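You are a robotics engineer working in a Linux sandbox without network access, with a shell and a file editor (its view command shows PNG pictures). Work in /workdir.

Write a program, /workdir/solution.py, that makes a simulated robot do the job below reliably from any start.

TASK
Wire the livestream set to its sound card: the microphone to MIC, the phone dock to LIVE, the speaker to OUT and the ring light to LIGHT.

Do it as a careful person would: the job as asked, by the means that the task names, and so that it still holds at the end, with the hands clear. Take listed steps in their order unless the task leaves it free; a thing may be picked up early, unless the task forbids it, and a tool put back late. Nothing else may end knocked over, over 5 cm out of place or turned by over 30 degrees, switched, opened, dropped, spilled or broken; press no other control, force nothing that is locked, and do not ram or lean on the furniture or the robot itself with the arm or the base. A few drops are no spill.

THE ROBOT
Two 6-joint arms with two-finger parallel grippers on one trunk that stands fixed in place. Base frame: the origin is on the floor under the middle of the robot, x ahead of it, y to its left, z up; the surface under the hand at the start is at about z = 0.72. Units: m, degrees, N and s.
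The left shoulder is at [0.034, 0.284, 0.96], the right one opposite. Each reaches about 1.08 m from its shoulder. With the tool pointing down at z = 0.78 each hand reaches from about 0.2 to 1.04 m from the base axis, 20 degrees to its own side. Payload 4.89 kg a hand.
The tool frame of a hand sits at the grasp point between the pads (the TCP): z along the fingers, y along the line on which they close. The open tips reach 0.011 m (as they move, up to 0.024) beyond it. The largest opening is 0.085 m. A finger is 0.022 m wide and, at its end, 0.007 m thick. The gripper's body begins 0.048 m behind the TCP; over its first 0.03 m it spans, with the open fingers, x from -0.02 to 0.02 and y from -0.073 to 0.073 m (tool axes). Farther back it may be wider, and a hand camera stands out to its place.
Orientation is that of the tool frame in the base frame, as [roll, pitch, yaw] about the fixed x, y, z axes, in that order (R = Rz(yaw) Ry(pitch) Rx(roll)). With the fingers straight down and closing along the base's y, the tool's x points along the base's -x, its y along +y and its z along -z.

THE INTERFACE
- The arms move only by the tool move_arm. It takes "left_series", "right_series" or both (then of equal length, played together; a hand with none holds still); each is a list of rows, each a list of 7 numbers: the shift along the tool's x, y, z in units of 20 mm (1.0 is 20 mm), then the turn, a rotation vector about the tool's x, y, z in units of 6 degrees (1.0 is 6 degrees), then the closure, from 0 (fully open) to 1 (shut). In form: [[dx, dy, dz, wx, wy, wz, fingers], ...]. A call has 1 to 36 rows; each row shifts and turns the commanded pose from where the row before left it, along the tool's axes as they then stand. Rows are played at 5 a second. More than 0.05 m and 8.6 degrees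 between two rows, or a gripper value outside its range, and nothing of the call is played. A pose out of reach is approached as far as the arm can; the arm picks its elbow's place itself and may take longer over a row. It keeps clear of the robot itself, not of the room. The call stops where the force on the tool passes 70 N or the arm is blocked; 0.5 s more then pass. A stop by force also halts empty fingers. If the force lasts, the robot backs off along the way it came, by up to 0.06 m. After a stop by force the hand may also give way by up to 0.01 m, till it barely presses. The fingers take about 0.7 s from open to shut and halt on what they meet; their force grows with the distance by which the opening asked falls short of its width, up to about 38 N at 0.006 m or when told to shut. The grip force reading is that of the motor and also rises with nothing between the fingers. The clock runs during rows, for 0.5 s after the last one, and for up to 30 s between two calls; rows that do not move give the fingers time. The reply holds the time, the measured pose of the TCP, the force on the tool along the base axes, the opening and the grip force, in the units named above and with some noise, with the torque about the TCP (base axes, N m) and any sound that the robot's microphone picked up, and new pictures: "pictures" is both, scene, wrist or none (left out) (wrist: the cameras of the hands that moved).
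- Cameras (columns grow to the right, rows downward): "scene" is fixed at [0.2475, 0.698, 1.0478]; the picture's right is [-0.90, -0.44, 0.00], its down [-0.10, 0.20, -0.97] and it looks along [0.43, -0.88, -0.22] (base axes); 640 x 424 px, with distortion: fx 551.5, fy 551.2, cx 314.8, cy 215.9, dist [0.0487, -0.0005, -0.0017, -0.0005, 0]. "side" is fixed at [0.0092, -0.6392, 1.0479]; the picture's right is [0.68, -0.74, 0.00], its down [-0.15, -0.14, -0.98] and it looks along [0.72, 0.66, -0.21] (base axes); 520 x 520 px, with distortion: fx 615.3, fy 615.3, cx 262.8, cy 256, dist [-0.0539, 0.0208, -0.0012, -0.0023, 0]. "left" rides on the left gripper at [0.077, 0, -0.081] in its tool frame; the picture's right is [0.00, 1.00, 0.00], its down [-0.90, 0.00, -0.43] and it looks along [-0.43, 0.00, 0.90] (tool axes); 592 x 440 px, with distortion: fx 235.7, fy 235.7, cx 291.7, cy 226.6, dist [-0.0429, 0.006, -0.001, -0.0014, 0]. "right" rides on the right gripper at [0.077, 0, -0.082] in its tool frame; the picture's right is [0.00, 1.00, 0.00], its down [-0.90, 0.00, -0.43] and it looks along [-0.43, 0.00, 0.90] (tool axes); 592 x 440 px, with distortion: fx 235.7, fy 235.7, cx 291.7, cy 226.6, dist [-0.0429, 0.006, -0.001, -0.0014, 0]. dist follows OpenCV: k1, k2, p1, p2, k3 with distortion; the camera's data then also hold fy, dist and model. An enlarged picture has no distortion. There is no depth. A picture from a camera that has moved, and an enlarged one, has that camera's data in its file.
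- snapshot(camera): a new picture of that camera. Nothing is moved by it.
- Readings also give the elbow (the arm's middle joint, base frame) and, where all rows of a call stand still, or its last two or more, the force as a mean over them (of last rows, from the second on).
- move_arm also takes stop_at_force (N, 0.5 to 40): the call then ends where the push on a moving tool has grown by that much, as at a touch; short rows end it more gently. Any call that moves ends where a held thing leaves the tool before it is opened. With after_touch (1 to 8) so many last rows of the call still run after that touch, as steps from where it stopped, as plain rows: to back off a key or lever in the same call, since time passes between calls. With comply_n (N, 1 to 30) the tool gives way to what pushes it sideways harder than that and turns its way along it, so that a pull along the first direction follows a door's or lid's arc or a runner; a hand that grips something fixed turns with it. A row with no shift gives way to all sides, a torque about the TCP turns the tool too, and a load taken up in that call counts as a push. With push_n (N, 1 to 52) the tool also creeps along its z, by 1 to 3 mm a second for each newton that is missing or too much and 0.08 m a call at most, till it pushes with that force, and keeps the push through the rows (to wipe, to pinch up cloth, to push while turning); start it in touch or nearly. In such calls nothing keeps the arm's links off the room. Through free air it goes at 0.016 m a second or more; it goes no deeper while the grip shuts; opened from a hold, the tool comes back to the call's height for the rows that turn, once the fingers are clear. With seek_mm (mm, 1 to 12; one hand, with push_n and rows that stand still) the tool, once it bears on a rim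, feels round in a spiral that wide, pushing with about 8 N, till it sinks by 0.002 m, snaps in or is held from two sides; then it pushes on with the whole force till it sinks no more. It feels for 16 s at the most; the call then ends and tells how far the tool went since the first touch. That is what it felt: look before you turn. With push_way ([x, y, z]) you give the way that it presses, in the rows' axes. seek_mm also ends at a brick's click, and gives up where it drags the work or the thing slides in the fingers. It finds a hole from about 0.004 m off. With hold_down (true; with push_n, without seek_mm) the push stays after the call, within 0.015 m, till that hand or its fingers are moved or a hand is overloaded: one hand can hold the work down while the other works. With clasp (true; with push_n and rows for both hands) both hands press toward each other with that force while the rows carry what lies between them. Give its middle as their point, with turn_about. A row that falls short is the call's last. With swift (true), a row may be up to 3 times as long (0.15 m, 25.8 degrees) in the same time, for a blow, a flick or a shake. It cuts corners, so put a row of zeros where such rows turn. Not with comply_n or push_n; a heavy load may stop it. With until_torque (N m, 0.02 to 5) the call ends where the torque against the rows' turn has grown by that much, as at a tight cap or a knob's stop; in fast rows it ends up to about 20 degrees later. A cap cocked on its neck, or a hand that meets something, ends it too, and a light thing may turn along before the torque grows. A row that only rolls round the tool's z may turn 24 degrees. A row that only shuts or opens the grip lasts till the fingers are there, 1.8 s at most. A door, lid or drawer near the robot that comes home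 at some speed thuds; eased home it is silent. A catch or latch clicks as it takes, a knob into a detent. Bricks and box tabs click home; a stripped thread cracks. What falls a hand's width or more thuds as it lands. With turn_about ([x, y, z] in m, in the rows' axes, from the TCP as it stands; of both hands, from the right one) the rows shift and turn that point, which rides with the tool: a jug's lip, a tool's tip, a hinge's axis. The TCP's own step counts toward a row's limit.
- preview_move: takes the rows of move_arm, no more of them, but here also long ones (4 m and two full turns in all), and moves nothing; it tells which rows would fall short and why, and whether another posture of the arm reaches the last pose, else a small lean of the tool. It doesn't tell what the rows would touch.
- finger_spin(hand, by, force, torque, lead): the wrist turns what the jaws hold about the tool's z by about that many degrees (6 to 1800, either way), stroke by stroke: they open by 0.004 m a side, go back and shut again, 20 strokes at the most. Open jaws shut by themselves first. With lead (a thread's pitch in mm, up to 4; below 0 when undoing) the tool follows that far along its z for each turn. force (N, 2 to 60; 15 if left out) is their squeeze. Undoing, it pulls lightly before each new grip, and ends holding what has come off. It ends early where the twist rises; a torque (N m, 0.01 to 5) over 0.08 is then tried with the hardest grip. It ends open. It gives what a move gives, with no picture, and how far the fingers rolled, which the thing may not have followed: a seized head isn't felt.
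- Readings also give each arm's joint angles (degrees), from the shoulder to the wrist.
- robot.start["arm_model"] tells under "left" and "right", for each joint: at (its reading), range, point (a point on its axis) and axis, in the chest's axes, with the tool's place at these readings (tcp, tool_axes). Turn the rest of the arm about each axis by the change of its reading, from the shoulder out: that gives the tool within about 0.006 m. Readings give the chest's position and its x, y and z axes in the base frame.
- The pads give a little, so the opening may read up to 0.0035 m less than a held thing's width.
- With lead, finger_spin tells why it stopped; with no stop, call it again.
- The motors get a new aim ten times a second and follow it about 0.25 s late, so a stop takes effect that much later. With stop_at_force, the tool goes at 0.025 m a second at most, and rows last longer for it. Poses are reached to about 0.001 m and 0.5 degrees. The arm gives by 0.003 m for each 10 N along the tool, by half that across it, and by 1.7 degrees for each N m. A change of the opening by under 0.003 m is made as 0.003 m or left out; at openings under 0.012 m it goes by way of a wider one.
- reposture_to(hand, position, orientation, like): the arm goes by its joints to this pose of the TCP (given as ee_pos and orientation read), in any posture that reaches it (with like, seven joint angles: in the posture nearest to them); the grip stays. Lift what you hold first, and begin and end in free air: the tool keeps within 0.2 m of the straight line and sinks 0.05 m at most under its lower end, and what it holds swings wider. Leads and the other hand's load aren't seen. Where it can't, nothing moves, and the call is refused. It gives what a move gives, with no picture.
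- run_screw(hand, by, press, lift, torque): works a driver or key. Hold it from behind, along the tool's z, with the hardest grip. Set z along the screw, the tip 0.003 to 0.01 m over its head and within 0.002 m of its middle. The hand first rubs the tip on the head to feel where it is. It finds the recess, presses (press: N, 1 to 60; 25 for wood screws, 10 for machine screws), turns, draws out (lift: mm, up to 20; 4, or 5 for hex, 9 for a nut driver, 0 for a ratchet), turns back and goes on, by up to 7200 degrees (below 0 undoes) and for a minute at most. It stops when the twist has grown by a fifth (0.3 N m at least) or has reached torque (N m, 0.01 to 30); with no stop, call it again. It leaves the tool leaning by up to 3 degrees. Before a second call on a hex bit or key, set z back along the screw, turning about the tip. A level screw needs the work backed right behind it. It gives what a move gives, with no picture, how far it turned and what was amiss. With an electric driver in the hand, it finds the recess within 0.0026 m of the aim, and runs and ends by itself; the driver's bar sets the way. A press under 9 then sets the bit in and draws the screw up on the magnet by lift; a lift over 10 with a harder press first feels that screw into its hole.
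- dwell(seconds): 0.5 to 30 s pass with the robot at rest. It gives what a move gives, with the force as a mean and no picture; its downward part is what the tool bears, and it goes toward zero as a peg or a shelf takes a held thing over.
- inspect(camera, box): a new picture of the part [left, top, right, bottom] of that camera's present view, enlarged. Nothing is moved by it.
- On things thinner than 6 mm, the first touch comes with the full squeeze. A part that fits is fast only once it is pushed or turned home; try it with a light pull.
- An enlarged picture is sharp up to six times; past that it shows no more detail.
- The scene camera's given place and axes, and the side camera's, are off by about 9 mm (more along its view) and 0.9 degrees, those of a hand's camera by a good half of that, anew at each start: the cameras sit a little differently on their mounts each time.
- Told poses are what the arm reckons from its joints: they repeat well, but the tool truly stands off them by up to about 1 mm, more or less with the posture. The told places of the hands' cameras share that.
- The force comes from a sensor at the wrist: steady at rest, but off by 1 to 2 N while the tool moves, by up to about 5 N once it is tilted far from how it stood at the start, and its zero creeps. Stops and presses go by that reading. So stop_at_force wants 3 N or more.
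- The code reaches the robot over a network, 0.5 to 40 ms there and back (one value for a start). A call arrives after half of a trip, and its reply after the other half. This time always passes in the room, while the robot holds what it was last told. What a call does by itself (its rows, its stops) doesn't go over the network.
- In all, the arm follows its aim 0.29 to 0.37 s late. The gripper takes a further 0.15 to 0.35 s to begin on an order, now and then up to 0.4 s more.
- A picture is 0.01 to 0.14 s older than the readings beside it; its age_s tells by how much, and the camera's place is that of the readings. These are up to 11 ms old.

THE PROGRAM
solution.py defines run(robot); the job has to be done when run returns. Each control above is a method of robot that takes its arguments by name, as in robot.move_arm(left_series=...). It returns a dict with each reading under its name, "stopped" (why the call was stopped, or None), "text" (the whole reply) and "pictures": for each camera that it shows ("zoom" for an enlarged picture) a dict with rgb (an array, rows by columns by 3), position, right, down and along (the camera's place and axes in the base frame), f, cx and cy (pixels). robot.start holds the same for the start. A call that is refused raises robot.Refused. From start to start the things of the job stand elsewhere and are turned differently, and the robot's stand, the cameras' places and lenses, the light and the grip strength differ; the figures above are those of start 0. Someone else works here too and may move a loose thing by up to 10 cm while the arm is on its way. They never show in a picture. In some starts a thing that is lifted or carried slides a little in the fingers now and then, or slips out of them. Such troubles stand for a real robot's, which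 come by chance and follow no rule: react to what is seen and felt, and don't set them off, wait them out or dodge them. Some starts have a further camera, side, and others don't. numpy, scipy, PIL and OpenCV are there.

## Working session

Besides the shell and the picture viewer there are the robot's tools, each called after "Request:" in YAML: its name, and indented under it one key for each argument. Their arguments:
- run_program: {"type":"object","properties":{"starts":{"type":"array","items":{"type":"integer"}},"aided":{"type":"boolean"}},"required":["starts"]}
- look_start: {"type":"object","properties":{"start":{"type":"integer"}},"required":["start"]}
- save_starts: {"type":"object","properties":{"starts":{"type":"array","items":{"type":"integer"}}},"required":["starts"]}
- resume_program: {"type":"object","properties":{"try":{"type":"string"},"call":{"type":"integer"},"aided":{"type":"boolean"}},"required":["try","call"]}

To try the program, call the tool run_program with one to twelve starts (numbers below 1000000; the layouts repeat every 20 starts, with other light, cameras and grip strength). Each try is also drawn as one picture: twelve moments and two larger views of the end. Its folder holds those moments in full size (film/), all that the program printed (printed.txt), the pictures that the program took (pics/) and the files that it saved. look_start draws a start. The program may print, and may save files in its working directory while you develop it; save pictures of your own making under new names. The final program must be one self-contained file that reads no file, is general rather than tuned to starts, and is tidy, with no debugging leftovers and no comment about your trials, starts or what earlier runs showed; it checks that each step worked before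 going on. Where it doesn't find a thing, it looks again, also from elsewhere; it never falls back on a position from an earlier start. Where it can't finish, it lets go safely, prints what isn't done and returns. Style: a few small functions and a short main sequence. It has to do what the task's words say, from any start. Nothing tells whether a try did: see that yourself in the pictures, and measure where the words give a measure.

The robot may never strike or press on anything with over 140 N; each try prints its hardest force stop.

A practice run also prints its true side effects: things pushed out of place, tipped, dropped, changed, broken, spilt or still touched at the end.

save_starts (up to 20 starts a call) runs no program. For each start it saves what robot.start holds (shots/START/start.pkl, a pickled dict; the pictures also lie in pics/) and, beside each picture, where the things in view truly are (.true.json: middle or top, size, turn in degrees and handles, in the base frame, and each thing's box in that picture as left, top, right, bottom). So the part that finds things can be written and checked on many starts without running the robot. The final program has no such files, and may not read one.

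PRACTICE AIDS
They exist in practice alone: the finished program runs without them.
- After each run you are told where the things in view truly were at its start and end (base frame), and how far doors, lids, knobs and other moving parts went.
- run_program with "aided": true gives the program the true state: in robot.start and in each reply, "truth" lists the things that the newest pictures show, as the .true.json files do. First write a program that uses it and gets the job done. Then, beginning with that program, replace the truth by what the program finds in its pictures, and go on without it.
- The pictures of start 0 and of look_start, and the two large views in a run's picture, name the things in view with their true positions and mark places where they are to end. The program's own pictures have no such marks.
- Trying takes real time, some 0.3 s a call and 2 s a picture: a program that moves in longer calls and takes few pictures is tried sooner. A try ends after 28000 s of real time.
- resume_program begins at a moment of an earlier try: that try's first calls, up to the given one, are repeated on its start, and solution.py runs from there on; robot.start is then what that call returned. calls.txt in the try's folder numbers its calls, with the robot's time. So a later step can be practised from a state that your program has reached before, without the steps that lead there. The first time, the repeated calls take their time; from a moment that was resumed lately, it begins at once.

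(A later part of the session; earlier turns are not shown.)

```bash
cd /workdir && wc core.py debug.py && cat core.py
```

```text
  587  3389 26590 core.py
   51   282  2592 debug.py
  638  3671 29182 total
"""Wires the livestream set to its sound card with the right hand.

Work is done in the set's frame: the origin is on the table under the card's middle socket,
x points into the sockets, y along the set toward the microphone, z up. Units: m, degrees, N.
"""
from collections import namedtuple
from itertools import product

import cv2
import numpy as np
from scipy.optimize import least_squares
from scipy.spatial.transform import Rotation

End = namedtuple("End", "name y colour width height pin")  # a socket and the plug that belongs in it
Spot = namedtuple("Spot", "point heading score")           # a plug's body as seen on the table
Hold = namedtuple("Hold", "point heading width play")      # a place for the fingers

LEADS = [(End("MIC", 0.072, "red", 0.015, 0.015, 0.030), End("microphone", 0.250, "red", 0.015, 0.015, 0.030)),
         (End("dock", 0.152, "white", 0.014, 0.010, 0.007), End("LIVE", 0.036, "white", 0.014, 0.010, 0.007)),
         (End("speaker", -0.155, "yellow", 0.012, 0.012, 0.014), End("OUT", -0.036, "yellow", 0.012, 0.012, 0.014)),
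         (End("LIGHT", -0.072, "black", 0.017, 0.011, 0.010), End("ring light", -0.252, "black", 0.012, 0.012, 0.010))]
ENDS = [end for lead in LEADS for end in lead]
BODY, CABLE_WIDTH, CABLE_REACH = 0.028, 0.003, 0.26
TABLE_Z, SOCKET_Z, DISC_RADIUS = 0.72, 0.036, 0.010
PADS = np.array([(0.0275, 0.036 * i, 0.061) for i in range(-2, 3)])
PAD_HUES = [46, 133, 275, 203, 4]

LOOKOUTS = [(0.58, -0.05), (0.55, -0.20), (0.70, -0.20), (0.50, 0.15), (0.45, -0.05), (0.55, -0.35)]
PAD_VIEWS = [(0.0, 0.20, 0, -10), (0.0, 0.16, 35, 15), (0.0, 0.16, -35, 15), (0.0, 0.14, 0, 45)]
DISC_VIEWS = [(0.17, 0.11, -35, 30), (0.10, 0.08, 0, 10), (0.03, 0.11, 40, 30), (0.0, 0.12, 0, 45),
              (-0.05, 0.11, -40, 30), (-0.12, 0.08, 0, 10), (-0.18, 0.11, 35, 30)]
LEAN, MAX_HEADING, MAX_OPENING = 15, 85, 0.085
MM = 0.001
X, Y, Z = np.eye(3)


class Trouble(Exception):
    """A step did not work."""


# ---------------------------------------------------------------- geometry

def turn(axes, degrees):
    return Rotation.from_euler(axes, degrees, degrees=True).as_matrix()


def tool(heading=0.0, lean=0.0):
    """Tool axes with the fingers down, their tips leaning toward the heading."""
    return turn("yz", [-lean, heading]) @ np.diag([-1.0, 1.0, -1.0])


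def ahead(place, distance):
    return place.point + distance * turn("z", place.heading)[:, 0]


def socket(end):
    return np.array([0.0, end.y, SOCKET_Z])


def span(a, b):
    """Distance as seen from above."""
    return np.linalg.norm((a - b)[..., :2], axis=-1)


def grid(xs, ys, zs):
    return np.stack(np.meshgrid(xs, ys, zs, indexing="ij"), -1).squeeze()


def ramp(value, low, high):
    return np.clip((value - low) / (high - low), 0, 1).astype(np.float32)


PLAN = grid(np.arange(-0.29, 0.0, MM), np.arange(-0.42, 0.37, MM), 0.005)
TABLE = (PLAN[..., 0] > -0.248) & (PLAN[..., 0] < -0.010) & (PLAN[..., 1] < 0.340)


def cell(point):
    return tuple(np.rint((point - PLAN[0, 0])[:2] / MM).astype(int).clip(0, np.subtract(TABLE.shape, 1)))


def least(cost):
    """The point on the table where a map over the plan is lowest."""
    return PLAN[np.unravel_index(cost.argmin(), cost.shape)] * [1, 1, 0]


class View:
    """A hand camera's picture, placed in the set's frame and corrected for the camera's true mount."""

    def __init__(self, picture, frame=np.zeros(4), mount=np.zeros(6)):
        told = np.column_stack([picture["right"], picture["down"], picture["along"]])
        self.picture = picture
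        self.position = (picture["position"] + told @ mount[:3] - frame[:3]) @ turn("z", frame[3])
        self.axes = turn("z", -frame[3]) @ told @ turn("xyz", mount[3:])

    def pixels(self, points):
        p = self.picture
        local = (points - self.position) @ self.axes
        x, y = np.moveaxis(local[..., :2] / np.maximum(local[..., 2:], MM), -1, 0)
        k1, k2, p1, p2, _ = p.get("dist", np.zeros(5))
        r2 = x * x + y * y
        gain = 1 + k1 * r2 + k2 * r2 * r2
        u = p["f"] * (x * gain + 2 * p1 * x * y + p2 * (r2 + 2 * x * x)) + p["cx"]
        v = p["f"] * (y * gain + 2 * p2 * x * y + p1 * (r2 + 2 * y * y)) + p["cy"]
        return np.stack([u, v], -1)

    def sample(self, points):
        """Colours at a grid of points; zero outside the picture."""
        image = cv2.GaussianBlur(np.maximum(self.picture["rgb"], 1).astype(np.float32), (0, 0), 0.6)
        return cv2.remap(image, self.pixels(points).astype(np.float32), None, cv2.INTER_LINEAR)


class Arm:
    """One arm, moved in a frame given by its origin and heading in the base frame."""

    def __init__(self, robot, side):
        self.robot, self.side, self.reply = robot, side, robot.start
        self.frame, self.mount, self.opening = np.zeros(4), np.zeros(6), MAX_OPENING

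    def reading(self, name):
        return np.array(self.reply[f"{self.side}_{name}"])

    @property
    def position(self):
        return (self.reading("ee_pos") - self.frame[:3]) @ turn("z", self.frame[3])

    @property
    def axes(self):
        return turn("z", -self.frame[3]) @ turn("xyz", self.reading("orientation"))

    @property
    def force(self):
        return self.reading("force") @ turn("z", self.frame[3])

    def play(self, rows, **options):
        """Plays the rows; false if they were stopped."""
        for i in range(0, len(rows), 36):
            series = [[*map(float, row), float(1 - self.opening / MAX_OPENING)] for row in rows[i:i + 36]]
            self.reply = self.robot.move_arm(**{f"{self.side}_series": series}, **options)
            if self.reply["stopped"]:
                return False
        return True

    def go(self, position, axes=None, step=0.03, **options):
        shift, start = position - self.position, self.axes
        spin = Rotation.from_matrix(np.eye(3) if axes is None else start.T @ axes).as_rotvec(degrees=True)
        count = int(max(np.linalg.norm(shift) / step, np.linalg.norm(spin) / 7)) + 1
        frames = [start @ Rotation.from_rotvec(spin * i / count, degrees=True).as_matrix() for i in range(count)]
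        return self.play([np.r_[shift @ frame / 0.02, spin / 6] / count for frame in frames], **options)

    def rise(self, height):
        if self.position[2] < height:
            self.go(np.r_[self.position[:2], height])

    def feel(self, position, axes=None, limit=5):
        """Goes slowly and gives up at a light touch."""
        return self.go(position, axes, step=0.01, stop_at_force=limit)

    def grip(self, opening):
        self.opening = min(opening, MAX_OPENING)
        self.play(np.zeros((4, 6)))
        return float(self.reading("finger_gap"))

    def look(self, box=None):
        if box is None:
            picture = self.robot.snapshot(camera=self.side)["pictures"][self.side]
        else:
            picture = self.robot.inspect(camera=self.side, box=box)["pictures"]["zoom"]
        return View(picture, self.frame, self.mount)


# ---------------------------------------------------------------- finding the set

def find_pads(picture):
    """The sound card's row of five coloured pads in the base frame, or None."""
    view, step = View(picture), 0.002
    offsets = np.arange(-0.6, 0.6, step)
    points = grid(view.position[0] + 0.2 + offsets, view.position[1] + offsets, TABLE_Z + PADS[0, 2])
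    cast = picture["rgb"].mean((0, 1)).astype(np.float32)
    balanced = view.sample(points) / 255 * cast.mean() / cast
    hue, saturation, value = np.moveaxis(cv2.cvtColor(balanced, cv2.COLOR_RGB2HSV), -1, 0)
    vivid = ramp(saturation * value, 0, 0.15)
    pads = [cv2.blur(vivid * (np.abs((hue - pad + 180) % 360 - 180) < 22), (7, 7)) for pad in PAD_HUES]
    middles = np.argwhere(pads[2] >= 0.5 * pads[2].max())[:5000, None]
    across = turn("z", np.arange(360))[:, :2, 1] / step
    places = [np.rint(middles + y * across).astype(int).clip(0, len(offsets) - 1).reshape(-1, 2) for y in PADS[:, 1]]
    scores = np.prod([pad[tuple(at.T)] for pad, at in zip(pads, places)], 0)
    if scores.max() < 0.2:
        return None
    near = [span(points, points[tuple(at[scores.argmax()])]) < 0.02 for at in places]
    return np.array([np.average(points[m], 0, pad[m] ** 2) for pad, m in zip(pads, near)])


def find_disc(view, end):
    """The pixel at the middle of the grey disc around a socket, or None."""
    sight = socket(end) - view.position
    if sight[0] < 0.5 * np.linalg.norm(sight):
        return None
    step, half = 0.00025, 48
    radius = np.hypot(*np.mgrid[-half:half + 1, -half:half + 1]) * step
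    disc = ((radius < DISC_RADIUS) != (end.name == "dock")).astype(np.float32)  # the dock is lighter than its disc
    rim = (np.abs(radius - DISC_RADIUS) < 0.002).astype(np.float32)
    offsets = np.arange(-0.02, 0.02, step)
    points = socket(end) + grid(0.0, offsets, offsets)
    scores = cv2.matchTemplate(view.sample(points).mean(-1), disc, cv2.TM_CCOEFF_NORMED, mask=rim)
    scores[~(np.abs(scores) < 1)] = 0
    i, j = np.unravel_index(scores.argmax(), scores.shape)
    return view.pixels(points[i + half, j + half]) if scores[i, j] > 0.72 else None


def sight_pads(view):
    pads = find_pads(view.picture)
    return [] if pads is None else list(zip(PADS, View(view.picture).pixels(pads)))


def sight_discs(view):
    found = [(socket(end), find_disc(view, end)) for end in ENDS]
    return [(point, pixel) for point, pixel in found if pixel is not None]


def calibrate(arm, poses, sight):
    """Fits the set's frame and the camera's mount to landmarks seen from several poses; counts those that agree."""
    seen = []
    for y, z, heading, lean in poses:
        arm.go([0, y, z] + turn("z", heading) @ [-0.1, 0, 0], tool(heading, lean))
        view = arm.look()
        seen += [(view.picture, point, pixel) for point, pixel in sight(view)]

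    def misfit(x):
        errors = [View(picture, x[:4], x[4:]).pixels(point) - pixel for picture, point, pixel in seen]
        return np.r_[np.ravel(errors), x[4:7] / 0.01, x[7:]]

    fit = least_squares(misfit, np.r_[arm.frame, arm.mount], loss="soft_l1", f_scale=0.5, x_scale="jac")
    arm.frame, arm.mount = fit.x[:4], fit.x[4:]
    note("calibrated", np.sum(np.hypot(*fit.fun[:-6].reshape(-1, 2).T) < 1.5), len(seen), arm.frame, arm.mount)
    return np.sum(np.hypot(*fit.fun[:-6].reshape(-1, 2).T) < 1.5)


def find_set(arm):
    """Puts the arm into the set's frame."""
    for x, y in LOOKOUTS:
        arm.frame, arm.mount = np.zeros(4), np.zeros(6)
        arm.rise(1.1)
        arm.go([x, y, 1.1], tool(0, LEAN))
        pads = find_pads(arm.look().picture)
        if pads is None:
            continue
        across = pads[-1] - pads[0]
        heading = np.degrees(np.arctan2(-across[0], across[1]))
        arm.frame = np.r_[pads[2] - turn("z", heading) @ PADS[2], heading]
        arm.go([-0.1, 0, 0.38], tool())
        if calibrate(arm, PAD_VIEWS, sight_pads) >= 10 and calibrate(arm, DISC_VIEWS, sight_discs) >= 18:
            return
    raise Trouble("the sound card was not found")


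# ---------------------------------------------------------------- finding plugs and cables

def lead_covers(view):
    """For each lead's colour, how far each cell of the plan is covered by it, judged against the bare table."""
    plan = view.sample(PLAN)
    seen = TABLE & (cv2.erode(plan[..., 0], np.ones((5, 5))) > 0)
    table = np.median(plan[seen], 0)
    alike = seen & (np.ptp(np.log((plan + 8) / (table + 8)), axis=-1) < 0.12)
    bare = cv2.medianBlur(np.where(alike[..., None], plan, table).astype(np.uint8), 51)
    r, g, b = np.moveaxis(np.log((plan + 8) / (bare + 8.0)), -1, 0)
    light, grey = (r + g + b) / 3, cv2.GaussianBlur((r + b) / 2 - g, (0, 0), 0.8)
    covers = {"red": ramp(r - g, 0.35, 0.75),
              "yellow": ramp(g - b, 0.25, 0.55) * ramp(r - g, 0.8, 0.5) * ramp(light, -0.9, -0.6),
              "white": ramp(light, 0.04, 0.16) * ramp(grey, 0.015, 0.04) * ramp(r - b, 0.18, 0.12),
              "black": np.maximum(ramp(light, -0.1, -0.25) * ramp(grey, 0.02, 0.06), ramp(light, -0.6, -1.0))}
    covers["black"] *= 1 - cv2.dilate(covers["red"] + covers["yellow"], np.ones((5, 5))).clip(0, 1)
    return {colour: cover * seen for colour, cover in covers.items()}


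def match(cover, heading, *boxes):
    """Weighted mean cover in boxes (weight, back, front, inner, outer) on both sides of a heading, at each cell."""
    offsets = np.arange(-45, 46) * MM
    along, across = np.moveaxis(grid(offsets, offsets, 0.0) @ turn("z", heading)[:, :2], -1, 0)
    stencil = 0
    for weight, back, front, inner, outer in boxes:
        inside = (ramp(np.minimum(along - back, front - along), -MM / 2, MM / 2)
                  * ramp(np.minimum(np.abs(across) - inner, outer - np.abs(across)), -MM / 2, MM / 2))
        stencil = stencil + weight * inside / inside.sum()
    return cv2.filter2D(cover, -1, stencil)


def find_plugs(cover, end):
    """Places where a body of this plug's size has its cable behind it and bare table around it."""
    half, side = BODY / 2, end.width / 2
    shape = [(0.8, -half, half, -1, side), (0.2, -half - 0.02, -half, -1, 0.002),
             (-0.6, -half, half, side + MM, side + 0.004), (-0.2, half + MM, half + 0.006, -1, side),
             (-0.2, -half - 0.005, -half - MM, 0.0045, side + 0.002)]
    headings = np.arange(-180, 180, 5)
    scores = np.stack([match(cover, heading, *shape) - 0.05 * (abs(heading) > 100) for heading in headings])
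    best, found = scores.max(0), []
    while best.max() > 0.5 and len(found) < 4:
        point = least(-best)
        found.append(Spot(point, headings[scores[(..., *cell(point))].argmax()], best.max()))
        best[span(PLAN, point) < 0.02] = 0
    return found


def cables(cover):
    """The cover without its short pieces, such as bright pins."""
    _, labels, boxes, _ = cv2.connectedComponentsWithStats((cover > 0.5).astype(np.uint8))
    return cover * (labels > 0) * (np.hypot(boxes[:, 2], boxes[:, 3]) > 40)[labels]


def distance_from(mask):
    return cv2.distanceTransform((mask == 0).astype(np.uint8), cv2.DIST_L2, 3) * MM


class Scene:
    """The leads in one picture. A lead with both ends done stands out from the set as an arch."""

    def __init__(self, view, done):
        self.eye, self.done, self.covers = view.position, done, lead_covers(view)

    def others(self, colour):
        return sum(cover for other, cover in self.covers.items() if other != colour)

    def loose_plugs(self, lead):
        """The lead's plugs on the table, each under the end that its size and side suit best."""
        seated = [socket(end) - 0.02 * X for end in lead if end in self.done]
        options = [[(end, spot) for spot in find_plugs(self.covers[end.colour], end)
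                    if all(span(spot.point, point) > 0.03 for point in seated)]
                   for end in lead if end not in self.done]
        choices = [[option] for option in sum(options, [])]
        choices += [pair for pair in product(*options) if span(pair[0][1].point, pair[-1][1].point) > 0.015]
        return dict(max(choices, default=[], key=lambda c: sum(spot.score + spot.point[1] * end.y for end, spot in c)))

    def filled(self, end):
        """Whether a lead of the right colour stands out from the socket."""
        ray = socket(end) - 0.038 * X - self.eye
        i, j = cell(self.eye + ray * (PLAN[0, 0, 2] - self.eye[2]) / ray[2])
        return self.covers[end.colour][i - 6:i + 6, j - 7:j + 8].max(1).mean() > 0.4

    def arch_distance(self, target=None):
        """Distance from the arches and what they enclose; the inside of one that spans the target's socket is free."""
        zone = np.zeros(TABLE.shape, np.uint8)
        for a, b in filter(self.done.issuperset, LEADS):
            cable = (cables(self.covers[a.colour]) > 0) & (np.abs(PLAN[..., 1] - (a.y + b.y) / 2) < 0.13)
            hull = cv2.convexHull(np.vstack([np.argwhere(cable), cell(socket(a)), cell(socket(b))])[:, ::-1].astype(np.int32))
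            zone[cable] = 1
            if target is None or (target.y - a.y) * (target.y - b.y) > 0:
                cv2.fillConvexPoly(zone, hull, 1)
        return distance_from(zone)

    def finger_room(self, colour, heading, width, play):
        """Where the fingers can come down around something this wide and meet no other lead, nor the hand the set."""
        inner, outer = width / 2 + MM, width / 2 + play + 0.009
        load = (match(self.others(colour), heading, (1, -0.013, 0.013, inner, outer))
                + match(self.covers[colour], heading, (1, -0.013, 0.013, inner + 0.003, outer)))
        return (load < 0.015) & (PLAN[..., 0] < -max(0.02, 0.085 * abs(np.sin(np.radians(heading)))))

    def plug_hold(self, end, spot):
        """A hold on the plug's body, or None."""
        arches = self.arch_distance(end)
        if abs(spot.heading) > MAX_HEADING or arches[cell(ahead(spot, BODY / 2 + end.pin))] < 0.008:
            return None
        for play in (0.0055, 0.0035):
            room = self.finger_room(end.colour, spot.heading, end.width, play) & (arches > 0.025)
            for shift in (-0.004, -0.007, -0.001, -0.010, 0.002):
                if room[cell(ahead(spot, shift))]:
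                    return Hold(ahead(spot, shift), spot.heading, end.width, play)
        return None

    def cable_hold(self, colour, near):
        """The nearest hold on a straight, free stretch of cable."""
        cable, clear, holds = cables(self.covers[colour]), self.arch_distance() > 0.025, []
        for heading in range(-MAX_HEADING, MAX_HEADING + 1, 10):
            line = match(cable, heading, (1, -0.012, 0.012, -1, 0.0015))
            fits = (line > 0.6) & clear & self.finger_room(colour, heading, CABLE_WIDTH, 0.006)
            cost = np.where(fits, span(PLAN, near) - 0.02 * line, 1)
            holds.append((cost.min(), heading, least(cost)))
        cost, heading, point = min(holds)
        if cost > 0.15:
            raise Trouble("no free stretch of cable")
        return Hold(point, heading, CABLE_WIDTH, 0.006)

    def lead_in_way(self, end, spot):
        """The colour of a loose lead that lies against this plug, or None."""
        loose = [a.colour for a, b in LEADS if a.colour != end.colour and self.done.isdisjoint((a, b))]
        return next((c for c in loose if distance_from(cables(self.covers[c]))[cell(spot.point)] < 0.028), None)

    def free_shift(self, lead, spot, hold):
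        """The least drag that takes a plug to bare table, with its lead neither pulled taut nor over the edge."""
        room = np.minimum(distance_from(cables(self.others(lead[0].colour))), self.arch_distance() - 0.01)
        shifts = (PLAN - spot.point) * [1, 1, 0]
        fits = (PLAN[..., 0] > -0.19) & (PLAN[..., 0] < -0.07) & (span(PLAN, spot.point) > 0.02)
        for x, y, _ in (plug.point for plug in self.loose_plugs(lead).values()):
            fits &= (shifts[..., 0] >= min(0, -0.2 - x)) & (np.abs(shifts[..., 1] + y) < 0.32)
        for end in self.done.intersection(lead):
            fits &= span(hold.point + shifts, socket(end)) < CABLE_REACH - span(hold.point, spot.point)
        if not fits.any():
            raise Trouble("no place to drag the plug to")
        cost = np.linalg.norm(shifts * [1, 1.5, 0], axis=-1) + 2 * shifts[..., 0].clip(0) + 10 * (0.032 - room).clip(0)
        return least(np.where(fits, cost, np.inf)) - spot.point


def overview(arm, done, y=-0.03):
    arm.rise(0.1)
    arm.go([-0.11, y, 0.25], tool())
    return Scene(arm.look(), done)


def close_view(arm, done, y):
    arm.go([-0.083, y, 0.2], tool())
    return Scene(arm.look([126, 0, 458, 248]), done)


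def search(arm, lead, done):
    """An overview that shows loose plugs of the lead, and those plugs."""
    for y in (-0.03, -0.22, 0.15):
        scene = overview(arm, done, y)
        plugs = scene.loose_plugs(lead)
        if plugs:
            return scene, plugs
    raise Trouble("no loose plug was seen")


# ---------------------------------------------------------------- handling leads

def take(arm, hold):
    """Grips with the fingers' heels just above the hold's point and checks the width of what they hold."""
    axes = tool(hold.heading, LEAN)
    position = ahead(hold, -0.011) + MM * Z - axes @ [0.011, 0, 0.024]
    arm.opening = hold.width + 2 * hold.play
    arm.go(position + 0.07 * Z - 0.03 * X * (hold.point[0] > -0.06), axes)
    arm.go(position + 0.045 * Z)
    if not arm.feel(position + 0.002 * Z, axes, 4):
        raise Trouble("something is in the fingers' way")
    arm.go(position, axes)
    gap = arm.grip(0)
    note("  took", gap, arm.position - position, arm.force)
    if abs(gap - hold.width) > 0.0017:
        raise Trouble(f"the fingers closed to {gap:.4f} m instead of {hold.width} m")
    return position


def let_go(arm):
    if arm.opening == 0:
        arm.grip(arm.reading("finger_gap") + 0.008)
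    if arm.position[2] < 0.1:
        arm.feel(arm.position - 0.05 * arm.axes[:, 2], limit=8)


def drag(arm, hold, shift, swing=0):
    """Pulls a lead over the table by its cable, first away from the set, then along it."""
    note("  drag", hold.point, hold.heading, "by", shift, swing)
    position = take(arm, hold)
    turned = tool(np.clip(hold.heading + swing, -MAX_HEADING, MAX_HEADING), LEAN)
    path = [(position + 0.006 * Z, None), (position + shift * X + 0.006 * Z, None),
            (position + shift + 0.006 * Z, turned), (position + shift + 0.002 * Z, turned)]
    if not all(arm.feel(*pose, limit=4) for pose in path):
        raise Trouble("the lead caught while it was dragged")


def push_home(arm, travel, most):
    """Pushes straight in, step by step, and takes the load off again; true if the plug was heard to snap in."""
    deepest, rest, home = arm.position[0] + travel, arm.force[0], False
    for _ in range(30):
        moved = arm.go(arm.position + 0.0025 * X)
        home |= "snap" in arm.reply["text"]
        trace(arm, deepest, rest)
        if not moved or rest - arm.force[0] > (12 if home else most) or arm.position[0] > deepest:
            break
    trace(arm, home)
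    for _ in range(6):
        if rest - arm.force[0] > 3:
            arm.go(arm.position - (rest - arm.force[0]) / 7000 * X)
    return home


def insert(arm, end, tip):
    """Carries the held plug, whose tip is given in the tool's frame, over the arches and into its socket."""
    axes = tool(0, LEAN)
    mouth = socket(end) - axes @ tip
    over = mouth - 0.008 * X + 0.025 * Z
    path = [(np.r_[arm.position[:2], over[2]], None), (over, axes), (mouth - 0.008 * X, axes)]
    if not all(arm.feel(*pose) for pose in path):
        raise Trouble("the plug caught or slipped on the way")
    arm.go(mouth - 0.004 * X, axes)
    held_picture(arm, "pre")
    if not push_home(arm, end.pin + 0.010, 40):
        arm.go(mouth - 0.012 * X, step=0.005)
        raise Trouble("the plug did not go in")


def plug_in(arm, end, spot, hold):
    """Takes a plug from the table to its socket; lays it back if it does not go in."""
    note("  hold", end.name, *hold)
    position = take(arm, hold)
    held_picture(arm, "took")
    tip = ahead(spot, BODY / 2 + end.pin) + end.height / 2 * Z
    try:
        insert(arm, end, (tip - arm.position) @ arm.axes * [1, 0, 1])
    except Trouble:
        path = [np.r_[arm.position[:2], 0.08], np.r_[position[:2], 0.08], position + MM * Z]
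        if arm.reading("finger_gap") > CABLE_WIDTH:
            all(arm.feel(point) for point in path)
        raise


def press_home(arm, end):
    """Feels for a plug in the socket and presses it home; false if there is none."""
    note("  press", end.name)
    try:
        take(arm, Hold(socket(end) - [BODY / 2 + 0.007, 0, end.height / 2], 0, end.width, 0.008))
        push_home(arm, 0.008, 25)
        return True
    except Trouble:
        return False
    finally:
        let_go(arm)


# ---------------------------------------------------------------- the job

def advance(arm, lead, done, attempt, stuck):
    """Plugs in one end of the lead, or else makes room for the fingers at one."""
    whole, plugs = search(arm, lead, done)
    blocked = []
    for end, rough in plugs.items():
        near = close_view(arm, done, rough.point[1])
        for spot in [s for s in find_plugs(near.covers[end.colour], end) if span(s.point, rough.point) < 0.015][:1]:
            plan_picture(near, {end.name: spot})
            hold = near.plug_hold(end, spot)
            if hold and not stuck:
                plug_in(arm, end, spot, hold)
                done.add(end)
                return
            blocked.append((near, end, spot))
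    if not blocked:
        raise Trouble("the plug was gone at a closer look")
    near, end, spot = blocked[0]
    other = near.lead_in_way(end, spot)
    if other and attempt % 3 < 2:
        drag(arm, near.cable_hold(other, spot.point), -0.06 * Y)
    else:
        hold = near.cable_hold(end.colour, ahead(spot, -0.035))
        drag(arm, hold, whole.free_shift(lead, spot, hold), np.clip(spot.heading, -45, 45) - spot.heading)


def wire(arm, lead, done):
    """Works on a lead until both ends are in; false if there was trouble, which may have loosened one."""
    troubles, stuck = 0, False
    for attempt in range(12):
        if done.issuperset(lead):
            break
        try:
            advance(arm, lead, done, attempt, stuck)
            stuck = False
        except Trouble as trouble:
            note("  TROUBLE", trouble)
            print(f"{lead[0].colour} lead: {trouble}")
            troubles += 1
            stuck = troubles % 3 == 0
        let_go(arm)
    return troubles == 0


def check(arm, done, doubtful):
    """Looks at all sockets, and settles by touch those that are in doubt."""
    scene = overview(arm, done)
    for end in ENDS:
        if (end in done) != scene.filled(end) or end in done & doubtful:
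            done.discard(end)
            if press_home(arm, end):
                done.add(end)


def run(robot):
    spare, arm, done = Arm(robot, "left"), Arm(robot, "right"), set()
    try:
        spare.rise(1.12)
        spare.go([0.35, 0.55, 1.12])
        find_set(arm)
        for _ in range(3):
            if len(done) < len(ENDS):
                check(arm, done, {end for lead in LEADS if not wire(arm, lead, done) for end in lead})
        arm.rise(0.25)
    except (Trouble, robot.Refused) as trouble:
        print(trouble)
        let_go(arm)
    missing = [end.name for end in ENDS if end not in done]
    print("Not plugged in: " + ", ".join(missing) if missing else "All four leads are plugged in.")
```

```bash
cd /workdir && cat debug.py && cat lg.sh && ls runs
```

```text
# ---- development aids
import pickle as _pickle
_LOG = open("log.txt", "w"); _VIEWS = []; _ROBOT = []; _TRACE = []
def note(*a):
    np.set_printoptions(precision=4, suppress=True, linewidth=200)
    print(f"[{len(_VIEWS):3d}]", *[round(float(x), 4) if isinstance(x, (float, np.floating)) else x for x in a], file=_LOG, flush=True)
def said(arm):
    return [l for l in arm.reply["text"].split("\n") if not l.startswith(("left", "right", "chest", "t:"))]
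def trace(arm, a, rest=None):
    if rest is None:
        note("  push", "SNAP" if a else "FAIL", "peak", max(f for _, f, _ in _TRACE), *[f"{x:.0f}:{f}{s}" for x, f, s in _TRACE[-6:]]); _TRACE.clear()
    else:
        _TRACE.append(((arm.position[0] - a + 0.006) * 1000, round(rest - arm.force[0]), "!" * ("snap" in arm.reply["text"])))
_look = Arm.look
def _logged(self, box=None):
    view = _look(self, box)
    _VIEWS.append(dict(picture=view.picture, rig=self.frame, mount=self.mount, position=self.position, axes=self.axes, truth=_ROBOT[0].last.get("truth"), tag=""))
    return view
Arm.look = _logged
def held_picture(arm, tag):
    if tag == "pre":
        arm.look([236, 205, 348, 325]); _VIEWS[-1]["tag"] = tag
def plan_picture(maps, spot):
    _VIEWS[-1]["tag"] = "close"; note("  sees", {k: (v.point[:2].round(3).tolist(), int(v.heading), round(float(v.score), 2)) for k, v in spot.items()})
class _Spy:
    def __init__(s, robot): s.robot, s.start, s.last, s.calls, s.Refused = robot, robot.start, robot.start, 0, robot.Refused
    def __getattr__(s, name):
        def call(**k):
            s.last = getattr(s.robot, name)(**k); s.calls += 1
            if s.last.get("stopped"): note("     stop in call", s.calls, s.last["stopped"][:130])
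            heard = [l for l in s.last["text"].split("\n") if l.startswith("heard") and l != "heard: snap"]
            if heard: note("     call", s.calls, heard)
            return s.last
        return call
def _verdict():
    d = _VIEWS[-1]; out = []
    for t in d["truth"] or []:
        if t["name"].endswith("plug"):
            c = (np.array(t["centre"]) - np.r_[d["rig"][:2], 0.72]) @ turn("z", d["rig"][3])
            end = min(ENDS, key=lambda e: abs(e.y - c[1]))
            ok = abs(end.y - c[1]) < 0.002 and abs(c[2] - SOCKET_Z) < 0.002
            out.append(f"{t['name'][0]}:{end.name}({c[0]*1000:.0f})" if ok else f"{t['name'][0]}:LOOSE{(c*1000).round().astype(int)}")
    note("VERDICT", *out)
_run = run
def run(robot):
    _ROBOT.append(_Spy(robot))
    try: _run(_ROBOT[0])
    finally:
        _verdict(); _pickle.dump(_VIEWS, open("views.pkl", "wb"))
#!/bin/bash
grep -v "  plug \|calibrated\|  took" runs/$1/log.txt | sed -e "s/stopped in row \([0-9]*\) (right hand): the force on the tool changed.*/FEEL row \1/; s/  */ /g; s/0\.\([0-9]\)/.\1/g; s/'//g" | cut -c1-${2:-150}
003_start0
004_start0
005_start0
006_start0
007_start0
008_start1
008_start3
008_start5
008_start6
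009_start0
010_start0
011_start21
011_start22
011_start23
011_start24
011_start25
011_start26
011_start27
011_start28
011_start29
011_start30
012_start21
012_start23
012_start25
012_start26
012_start28
012_start29
013_start29
014_start25
014_start26
014_start29
014_start31
014_start33
014_start35
```

```bash
cd /workdir && cat core.py debug.py > solution.py && python3 -c "import solution" ; rm -f log.txt; echo ok
```

```text
ok
```

Request:
run_program:
  starts: [26,31,33,28,21,38]
  aided: true

```text
start 26: the program ran to its end; ended at 1314 s after 837 calls; force stops 0; side effects: none; picture: runs/015_start26/film.png
truly, at the start (base frame, m): red lead middle [0.586, 0.27, 0.723]; red plug middle [0.695, 0.278, 0.727], turned -111.0 degrees; red plug middle [0.662, 0.192, 0.727], turned -111.0 degrees; white lead middle [0.567, -0.056, 0.724]; white plug middle [0.652, -0.005, 0.725], turned -87.0 degrees; white plug middle [0.657, -0.097, 0.725], turned -88.0 degrees; yellow lead middle [0.545, -0.05, 0.726]; yellow plug middle [0.615, -0.045, 0.726], turned 112.0 degrees; yellow plug middle [0.619, -0.104, 0.732], turned 36.0 degrees; black lead middle [0.513, -0.186, 0.723]; black plug middle [0.607, -0.19, 0.725], turned -126.0 degrees; black plug middle [0.568, -0.277, 0.726], turned -124.0 degrees; shadow drum middle [0.62, -0.455, 0.759], turned -90.0 degrees; green lantern roof middle [0.755, -0.555, 0.741], turned -90.0 degrees; electric candle middle [0.575, -0.54, 0.762], turned -90.0 degrees; sweets tray leaflet middle [0.934, -0.45, 0.853], turned 90.0 degrees
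truly, at the end (base frame, m): red lead middle [0.655, 0.151, 0.745]; red plug middle [0.743, 0.24, 0.756], turned -90.0 degrees; red plug middle [0.742, 0.062, 0.756], turned -90.0 degrees; white lead middle [0.646, 0.073, 0.753]; white plug middle [0.731, 0.141, 0.756], turned -87.0 degrees; white plug middle [0.731, 0.025, 0.756], turned -87.0 degrees; yellow lead middle [0.625, -0.02, 0.745]; yellow plug middle [0.735, -0.046, 0.756], turned 90.0 degrees; yellow plug middle [0.559, -0.113, 0.726], turned 158.0 degrees; black lead middle [0.655, -0.171, 0.747]; black plug middle [0.732, -0.082, 0.756], turned -89.0 degrees; black plug middle [0.733, -0.262, 0.756], turned -90.0 degrees; phin leaflet middle [0.934, -0.01, 0.853], turned 90.0 degrees
yellow lead: the lead caught while it was dragged
Not plugged in: speaker

start 31: the program ran to its end; ended at 436 s after 321 calls; force stops 0; side effects: none; picture: runs/015_start31/film.png
truly, at the start (base frame, m): red lead middle [0.585, 0.189, 0.723]; red plug middle [0.683, 0.236, 0.727], turned -90.0 degrees; red plug middle [0.684, 0.144, 0.727], turned -90.0 degrees; white lead middle [0.605, 0.066, 0.724]; white plug middle [0.692, 0.114, 0.725], turned -89.0 degrees; white plug middle [0.692, 0.022, 0.725], turned -89.0 degrees; yellow lead middle [0.554, 0.017, 0.723]; yellow plug middle [0.648, 0.058, 0.726], turned -93.0 degrees; yellow plug middle [0.643, -0.034, 0.726], turned -93.0 degrees; black lead middle [0.598, -0.15, 0.723]; black plug middle [0.698, -0.153, 0.725], turned -120.0 degrees; black plug middle [0.652, -0.233, 0.726], turned -120.0 degrees; shadow drum middle [0.62, -0.455, 0.759], turned -90.0 degrees; sweets tray leaflet middle [0.934, -0.45, 0.853],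 turned 90.0 degrees; electric candle middle [0.575, -0.54, 0.762], turned -90.0 degrees; green lantern roof middle [0.755, -0.555, 0.741], turned -90.0 degrees
truly, at the end (base frame, m): red lead middle [0.654, 0.151, 0.747]; red plug middle [0.742, 0.24, 0.756], turned -90.0 degrees; red plug middle [0.743, 0.062, 0.756], turned -90.0 degrees; white lead middle [0.647, 0.084, 0.744]; white plug middle [0.731, 0.142, 0.756], turned -89.0 degrees; white plug middle [0.731, 0.026, 0.756], turned -90.0 degrees; yellow lead middle [0.646, -0.105, 0.744]; yellow plug middle [0.734, -0.046, 0.756], turned -90.0 degrees; yellow plug middle [0.734, -0.165, 0.756], turned -90.0 degrees; black lead middle [0.655, -0.171, 0.749]; black plug middle [0.732, -0.082, 0.756], turned -90.0 degrees; black plug middle [0.733, -0.262, 0.756], turned -90.0 degrees; phin leaflet middle [0.934, -0.01, 0.853], turned 90.0 degrees
All four leads are plugged in.

start 33: the program ran to its end; ended at 585 s after 417 calls; force stops 0; side effects: none; picture: runs/015_start33/film.png
truly, at the start (base frame, m): red lead middle [0.496, 0.136, 0.725]; red plug middle [0.594, 0.185, 0.727], turned -87.0 degrees; red plug middle [0.596, 0.096, 0.727], turned -87.0 degrees; white lead middle [0.603, 0.039, 0.723]; white plug middle [0.68, 0.101, 0.725], turned -78.0 degrees; white plug middle [0.696, 0.011, 0.725], turned -79.0 degrees; yellow lead middle [0.53, 0.081, 0.724]; yellow plug middle [0.619, 0.13, 0.726], turned -87.0 degrees; yellow plug middle [0.622, 0.038, 0.726], turned -88.0 degrees; black lead middle [0.533, -0.216, 0.723]; black plug middle [0.586, -0.131, 0.725], turned -60.0 degrees; black plug middle [0.633, -0.21, 0.726], turned -60.0 degrees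; shadow drum middle [0.62, -0.405, 0.759], turned -90.0 degrees
truly, at the end (base frame, m): red lead middle [0.655, 0.202, 0.745]; red plug middle [0.743, 0.29, 0.756], turned -90.0 degrees; red plug middle [0.743, 0.112, 0.756], turned -90.0 degrees; white lead middle [0.646, 0.134, 0.745]; white plug middle [0.731, 0.192, 0.756], turned -90.0 degrees; white plug middle [0.731, 0.076, 0.756], turned -90.0 degrees; yellow lead middle [0.647, -0.055, 0.744]; yellow plug middle [0.735, 0.004, 0.756], turned -90.0 degrees; yellow plug middle [0.734, -0.115, 0.756], turned -90.0 degrees; black lead middle [0.655, -0.121, 0.748]; black plug middle [0.732, -0.032, 0.756], turned -90.0 degrees; black plug middle [0.733, -0.212, 0.756], turned -90.0 degrees; phin leaflet middle [0.934, 0.04, 0.853], turned 90.0 degrees; blue phin lid middle [1.09, 0.31, 0.737], turned 90.0 degrees; gold phin cup middle [1.105, 0.195, 0.75], turned 90.0 degrees
red lead: the lead caught while it was dragged
All four leads are plugged in.

start 28: the program ran to its end; ended at 598 s after 420 calls; force stops 0; side effects: none; picture: runs/015_start28/film.png
truly, at the start (base frame, m): red lead middle [0.539, 0.215, 0.723]; red plug middle [0.639, 0.258, 0.727], turned -92.0 degrees; red plug middle [0.636, 0.166, 0.727], turned -92.0 degrees; white lead middle [0.609, 0.019, 0.723]; white plug middle [0.693, 0.063, 0.725], turned -87.0 degrees; white plug middle [0.698, -0.029, 0.725], turned -87.0 degrees; yellow lead middle [0.519, -0.034, 0.723]; yellow plug middle [0.588, 0.042, 0.726], turned -69.0 degrees; yellow plug middle [0.621, -0.044, 0.726], turned -69.0 degrees; black lead middle [0.586, -0.16, 0.723]; black plug middle [0.678, -0.12, 0.725], turned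 -94.0 degrees; black plug middle [0.672, -0.211, 0.726], turned -94.0 degrees; shadow drum middle [0.62, -0.455, 0.759], turned -90.0 degrees; electric candle middle [0.575, -0.54, 0.762], turned -90.0 degrees
truly, at the end (base frame, m): red lead middle [0.655, 0.151, 0.745]; red plug middle [0.743, 0.24, 0.756], turned -90.0 degrees; red plug middle [0.743, 0.062, 0.756], turned -90.0 degrees; white lead middle [0.647, 0.091, 0.746]; white plug middle [0.731, 0.142, 0.756], turned -90.0 degrees; white plug middle [0.731, 0.026, 0.756], turned -90.0 degrees; yellow lead middle [0.646, -0.105, 0.745]; yellow plug middle [0.735, -0.046, 0.756], turned -90.0 degrees; yellow plug middle [0.734, -0.165, 0.756], turned -90.0 degrees; black lead middle [0.656, -0.171, 0.746]; black plug middle [0.732, -0.082, 0.756], turned -89.0 degrees; black plug middle [0.733, -0.262, 0.756], turned -90.0 degrees; phin leaflet middle [0.934, -0.01, 0.853], turned 90.0 degrees
All four leads are plugged in.

start 21: the program ran to its end; ended at 355 s after 272 calls; force stops 0; side effects: none; picture: runs/015_start21/film.png
truly, at the start (base frame, m): red lead middle [0.505, 0.16, 0.725]; red plug middle [0.592, 0.219, 0.727], turned -84.0 degrees; red plug middle [0.614, 0.127, 0.727], turned -84.0 degrees; white lead middle [0.541, 0.108, 0.723]; white plug middle [0.623, 0.162, 0.725], turned -85.0 degrees; white plug middle [0.632, 0.07, 0.725], turned -85.0 degrees; yellow lead middle [0.522, -0.022, 0.723]; yellow plug middle [0.608, 0.032, 0.726], turned -85.0 degrees; yellow plug middle [0.617, -0.06, 0.726], turned -85.0 degrees; black lead middle [0.466, -0.175, 0.723]; black plug middle [0.56, -0.141, 0.725], turned -97.0 degrees; black plug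 middle [0.548, -0.232, 0.726], turned -97.0 degrees; shadow drum middle [0.57, -0.405, 0.759], turned -90.0 degrees; phin leaflet middle [0.884, 0.04, 0.853], turned 90.0 degrees
truly, at the end (base frame, m): red lead middle [0.604, 0.201, 0.747]; red plug middle [0.693, 0.29, 0.756], turned -90.0 degrees; red plug middle [0.692, 0.112, 0.756], turned -90.0 degrees; white lead middle [0.597, 0.134, 0.744]; white plug middle [0.681, 0.192, 0.756], turned -90.0 degrees; white plug middle [0.681, 0.076, 0.756], turned -90.0 degrees; yellow lead middle [0.597, -0.056, 0.743]; yellow plug middle [0.685, 0.004, 0.756], turned -90.0 degrees; yellow plug middle [0.685, -0.115, 0.756], turned -90.0 degrees; black lead middle [0.605, -0.122, 0.748]; black plug middle [0.682, -0.032, 0.756], turned -89.0 degrees; black plug middle [0.683, -0.212, 0.756], turned -90.0 degrees; phin leaflet middle [0.884, 0.04, 0.853], turned 90.0 degrees
All four leads are plugged in.

start 38: the program ran to its end; ended at 421 s after 311 calls; force stops 0; side effects: none; picture: runs/015_start38/film.png
truly, at the start (base frame, m): red lead middle [0.502, -0.211, 0.723]; red plug middle [0.449, -0.116, 0.727], turned 4.0 degrees; red plug middle [0.541, -0.11, 0.727], turned 4.0 degrees; white lead middle [0.609, -0.114, 0.723]; white plug middle [0.546, -0.037, 0.725], turned 12.0 degrees; white plug middle [0.636, -0.019, 0.725], turned 12.0 degrees; yellow lead middle [0.675, -0.173, 0.724]; yellow plug middle [0.605, -0.1, 0.726], turned 18.0 degrees; yellow plug middle [0.693, -0.073, 0.726], turned 17.0 degrees; black lead middle [0.807, -0.134, 0.723]; black plug middle [0.768, -0.043, 0.725], turned -5.0 degrees; black plug middle [0.859, -0.05, 0.726], turned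 -5.0 degrees; phin leaflet middle [0.61, 0.234, 0.853], turned -180.0 degrees; red phin cup middle [0.735, 0.415, 0.75], turned -180.0 degrees; gold phin cup middle [0.455, 0.405, 0.75], turned -180.0 degrees; small coffee glass middle [0.83, 0.387, 0.759], turned -180.0 degrees
truly, at the end (base frame, m): red lead middle [0.448, -0.045, 0.745]; red plug middle [0.36, 0.043, 0.756], turned 0.0 degrees; red plug middle [0.538, 0.043, 0.756], turned 0.0 degrees; white lead middle [0.516, -0.054, 0.745]; white plug middle [0.458, 0.031, 0.756], turned 0.0 degrees; white plug middle [0.574, 0.031, 0.756], turned 0.0 degrees; yellow lead middle [0.706, -0.053, 0.743]; yellow plug middle [0.646, 0.035, 0.756], turned 0.0 degrees; yellow plug middle [0.765, 0.035, 0.756], turned 0.0 degrees; black lead middle [0.771, -0.045, 0.748]; black plug middle [0.682, 0.032, 0.756], turned 0.0 degrees; black plug middle [0.862, 0.032, 0.756], turned 0.0 degrees; phin leaflet middle [0.61, 0.234, 0.853], turned -180.0 degrees; blue phin lid middle [0.34, 0.39, 0.737], turned -180.0 degrees; gold phin cup middle [0.455, 0.405, 0.75], turned -180.0 degrees
All four leads are plugged in.
```

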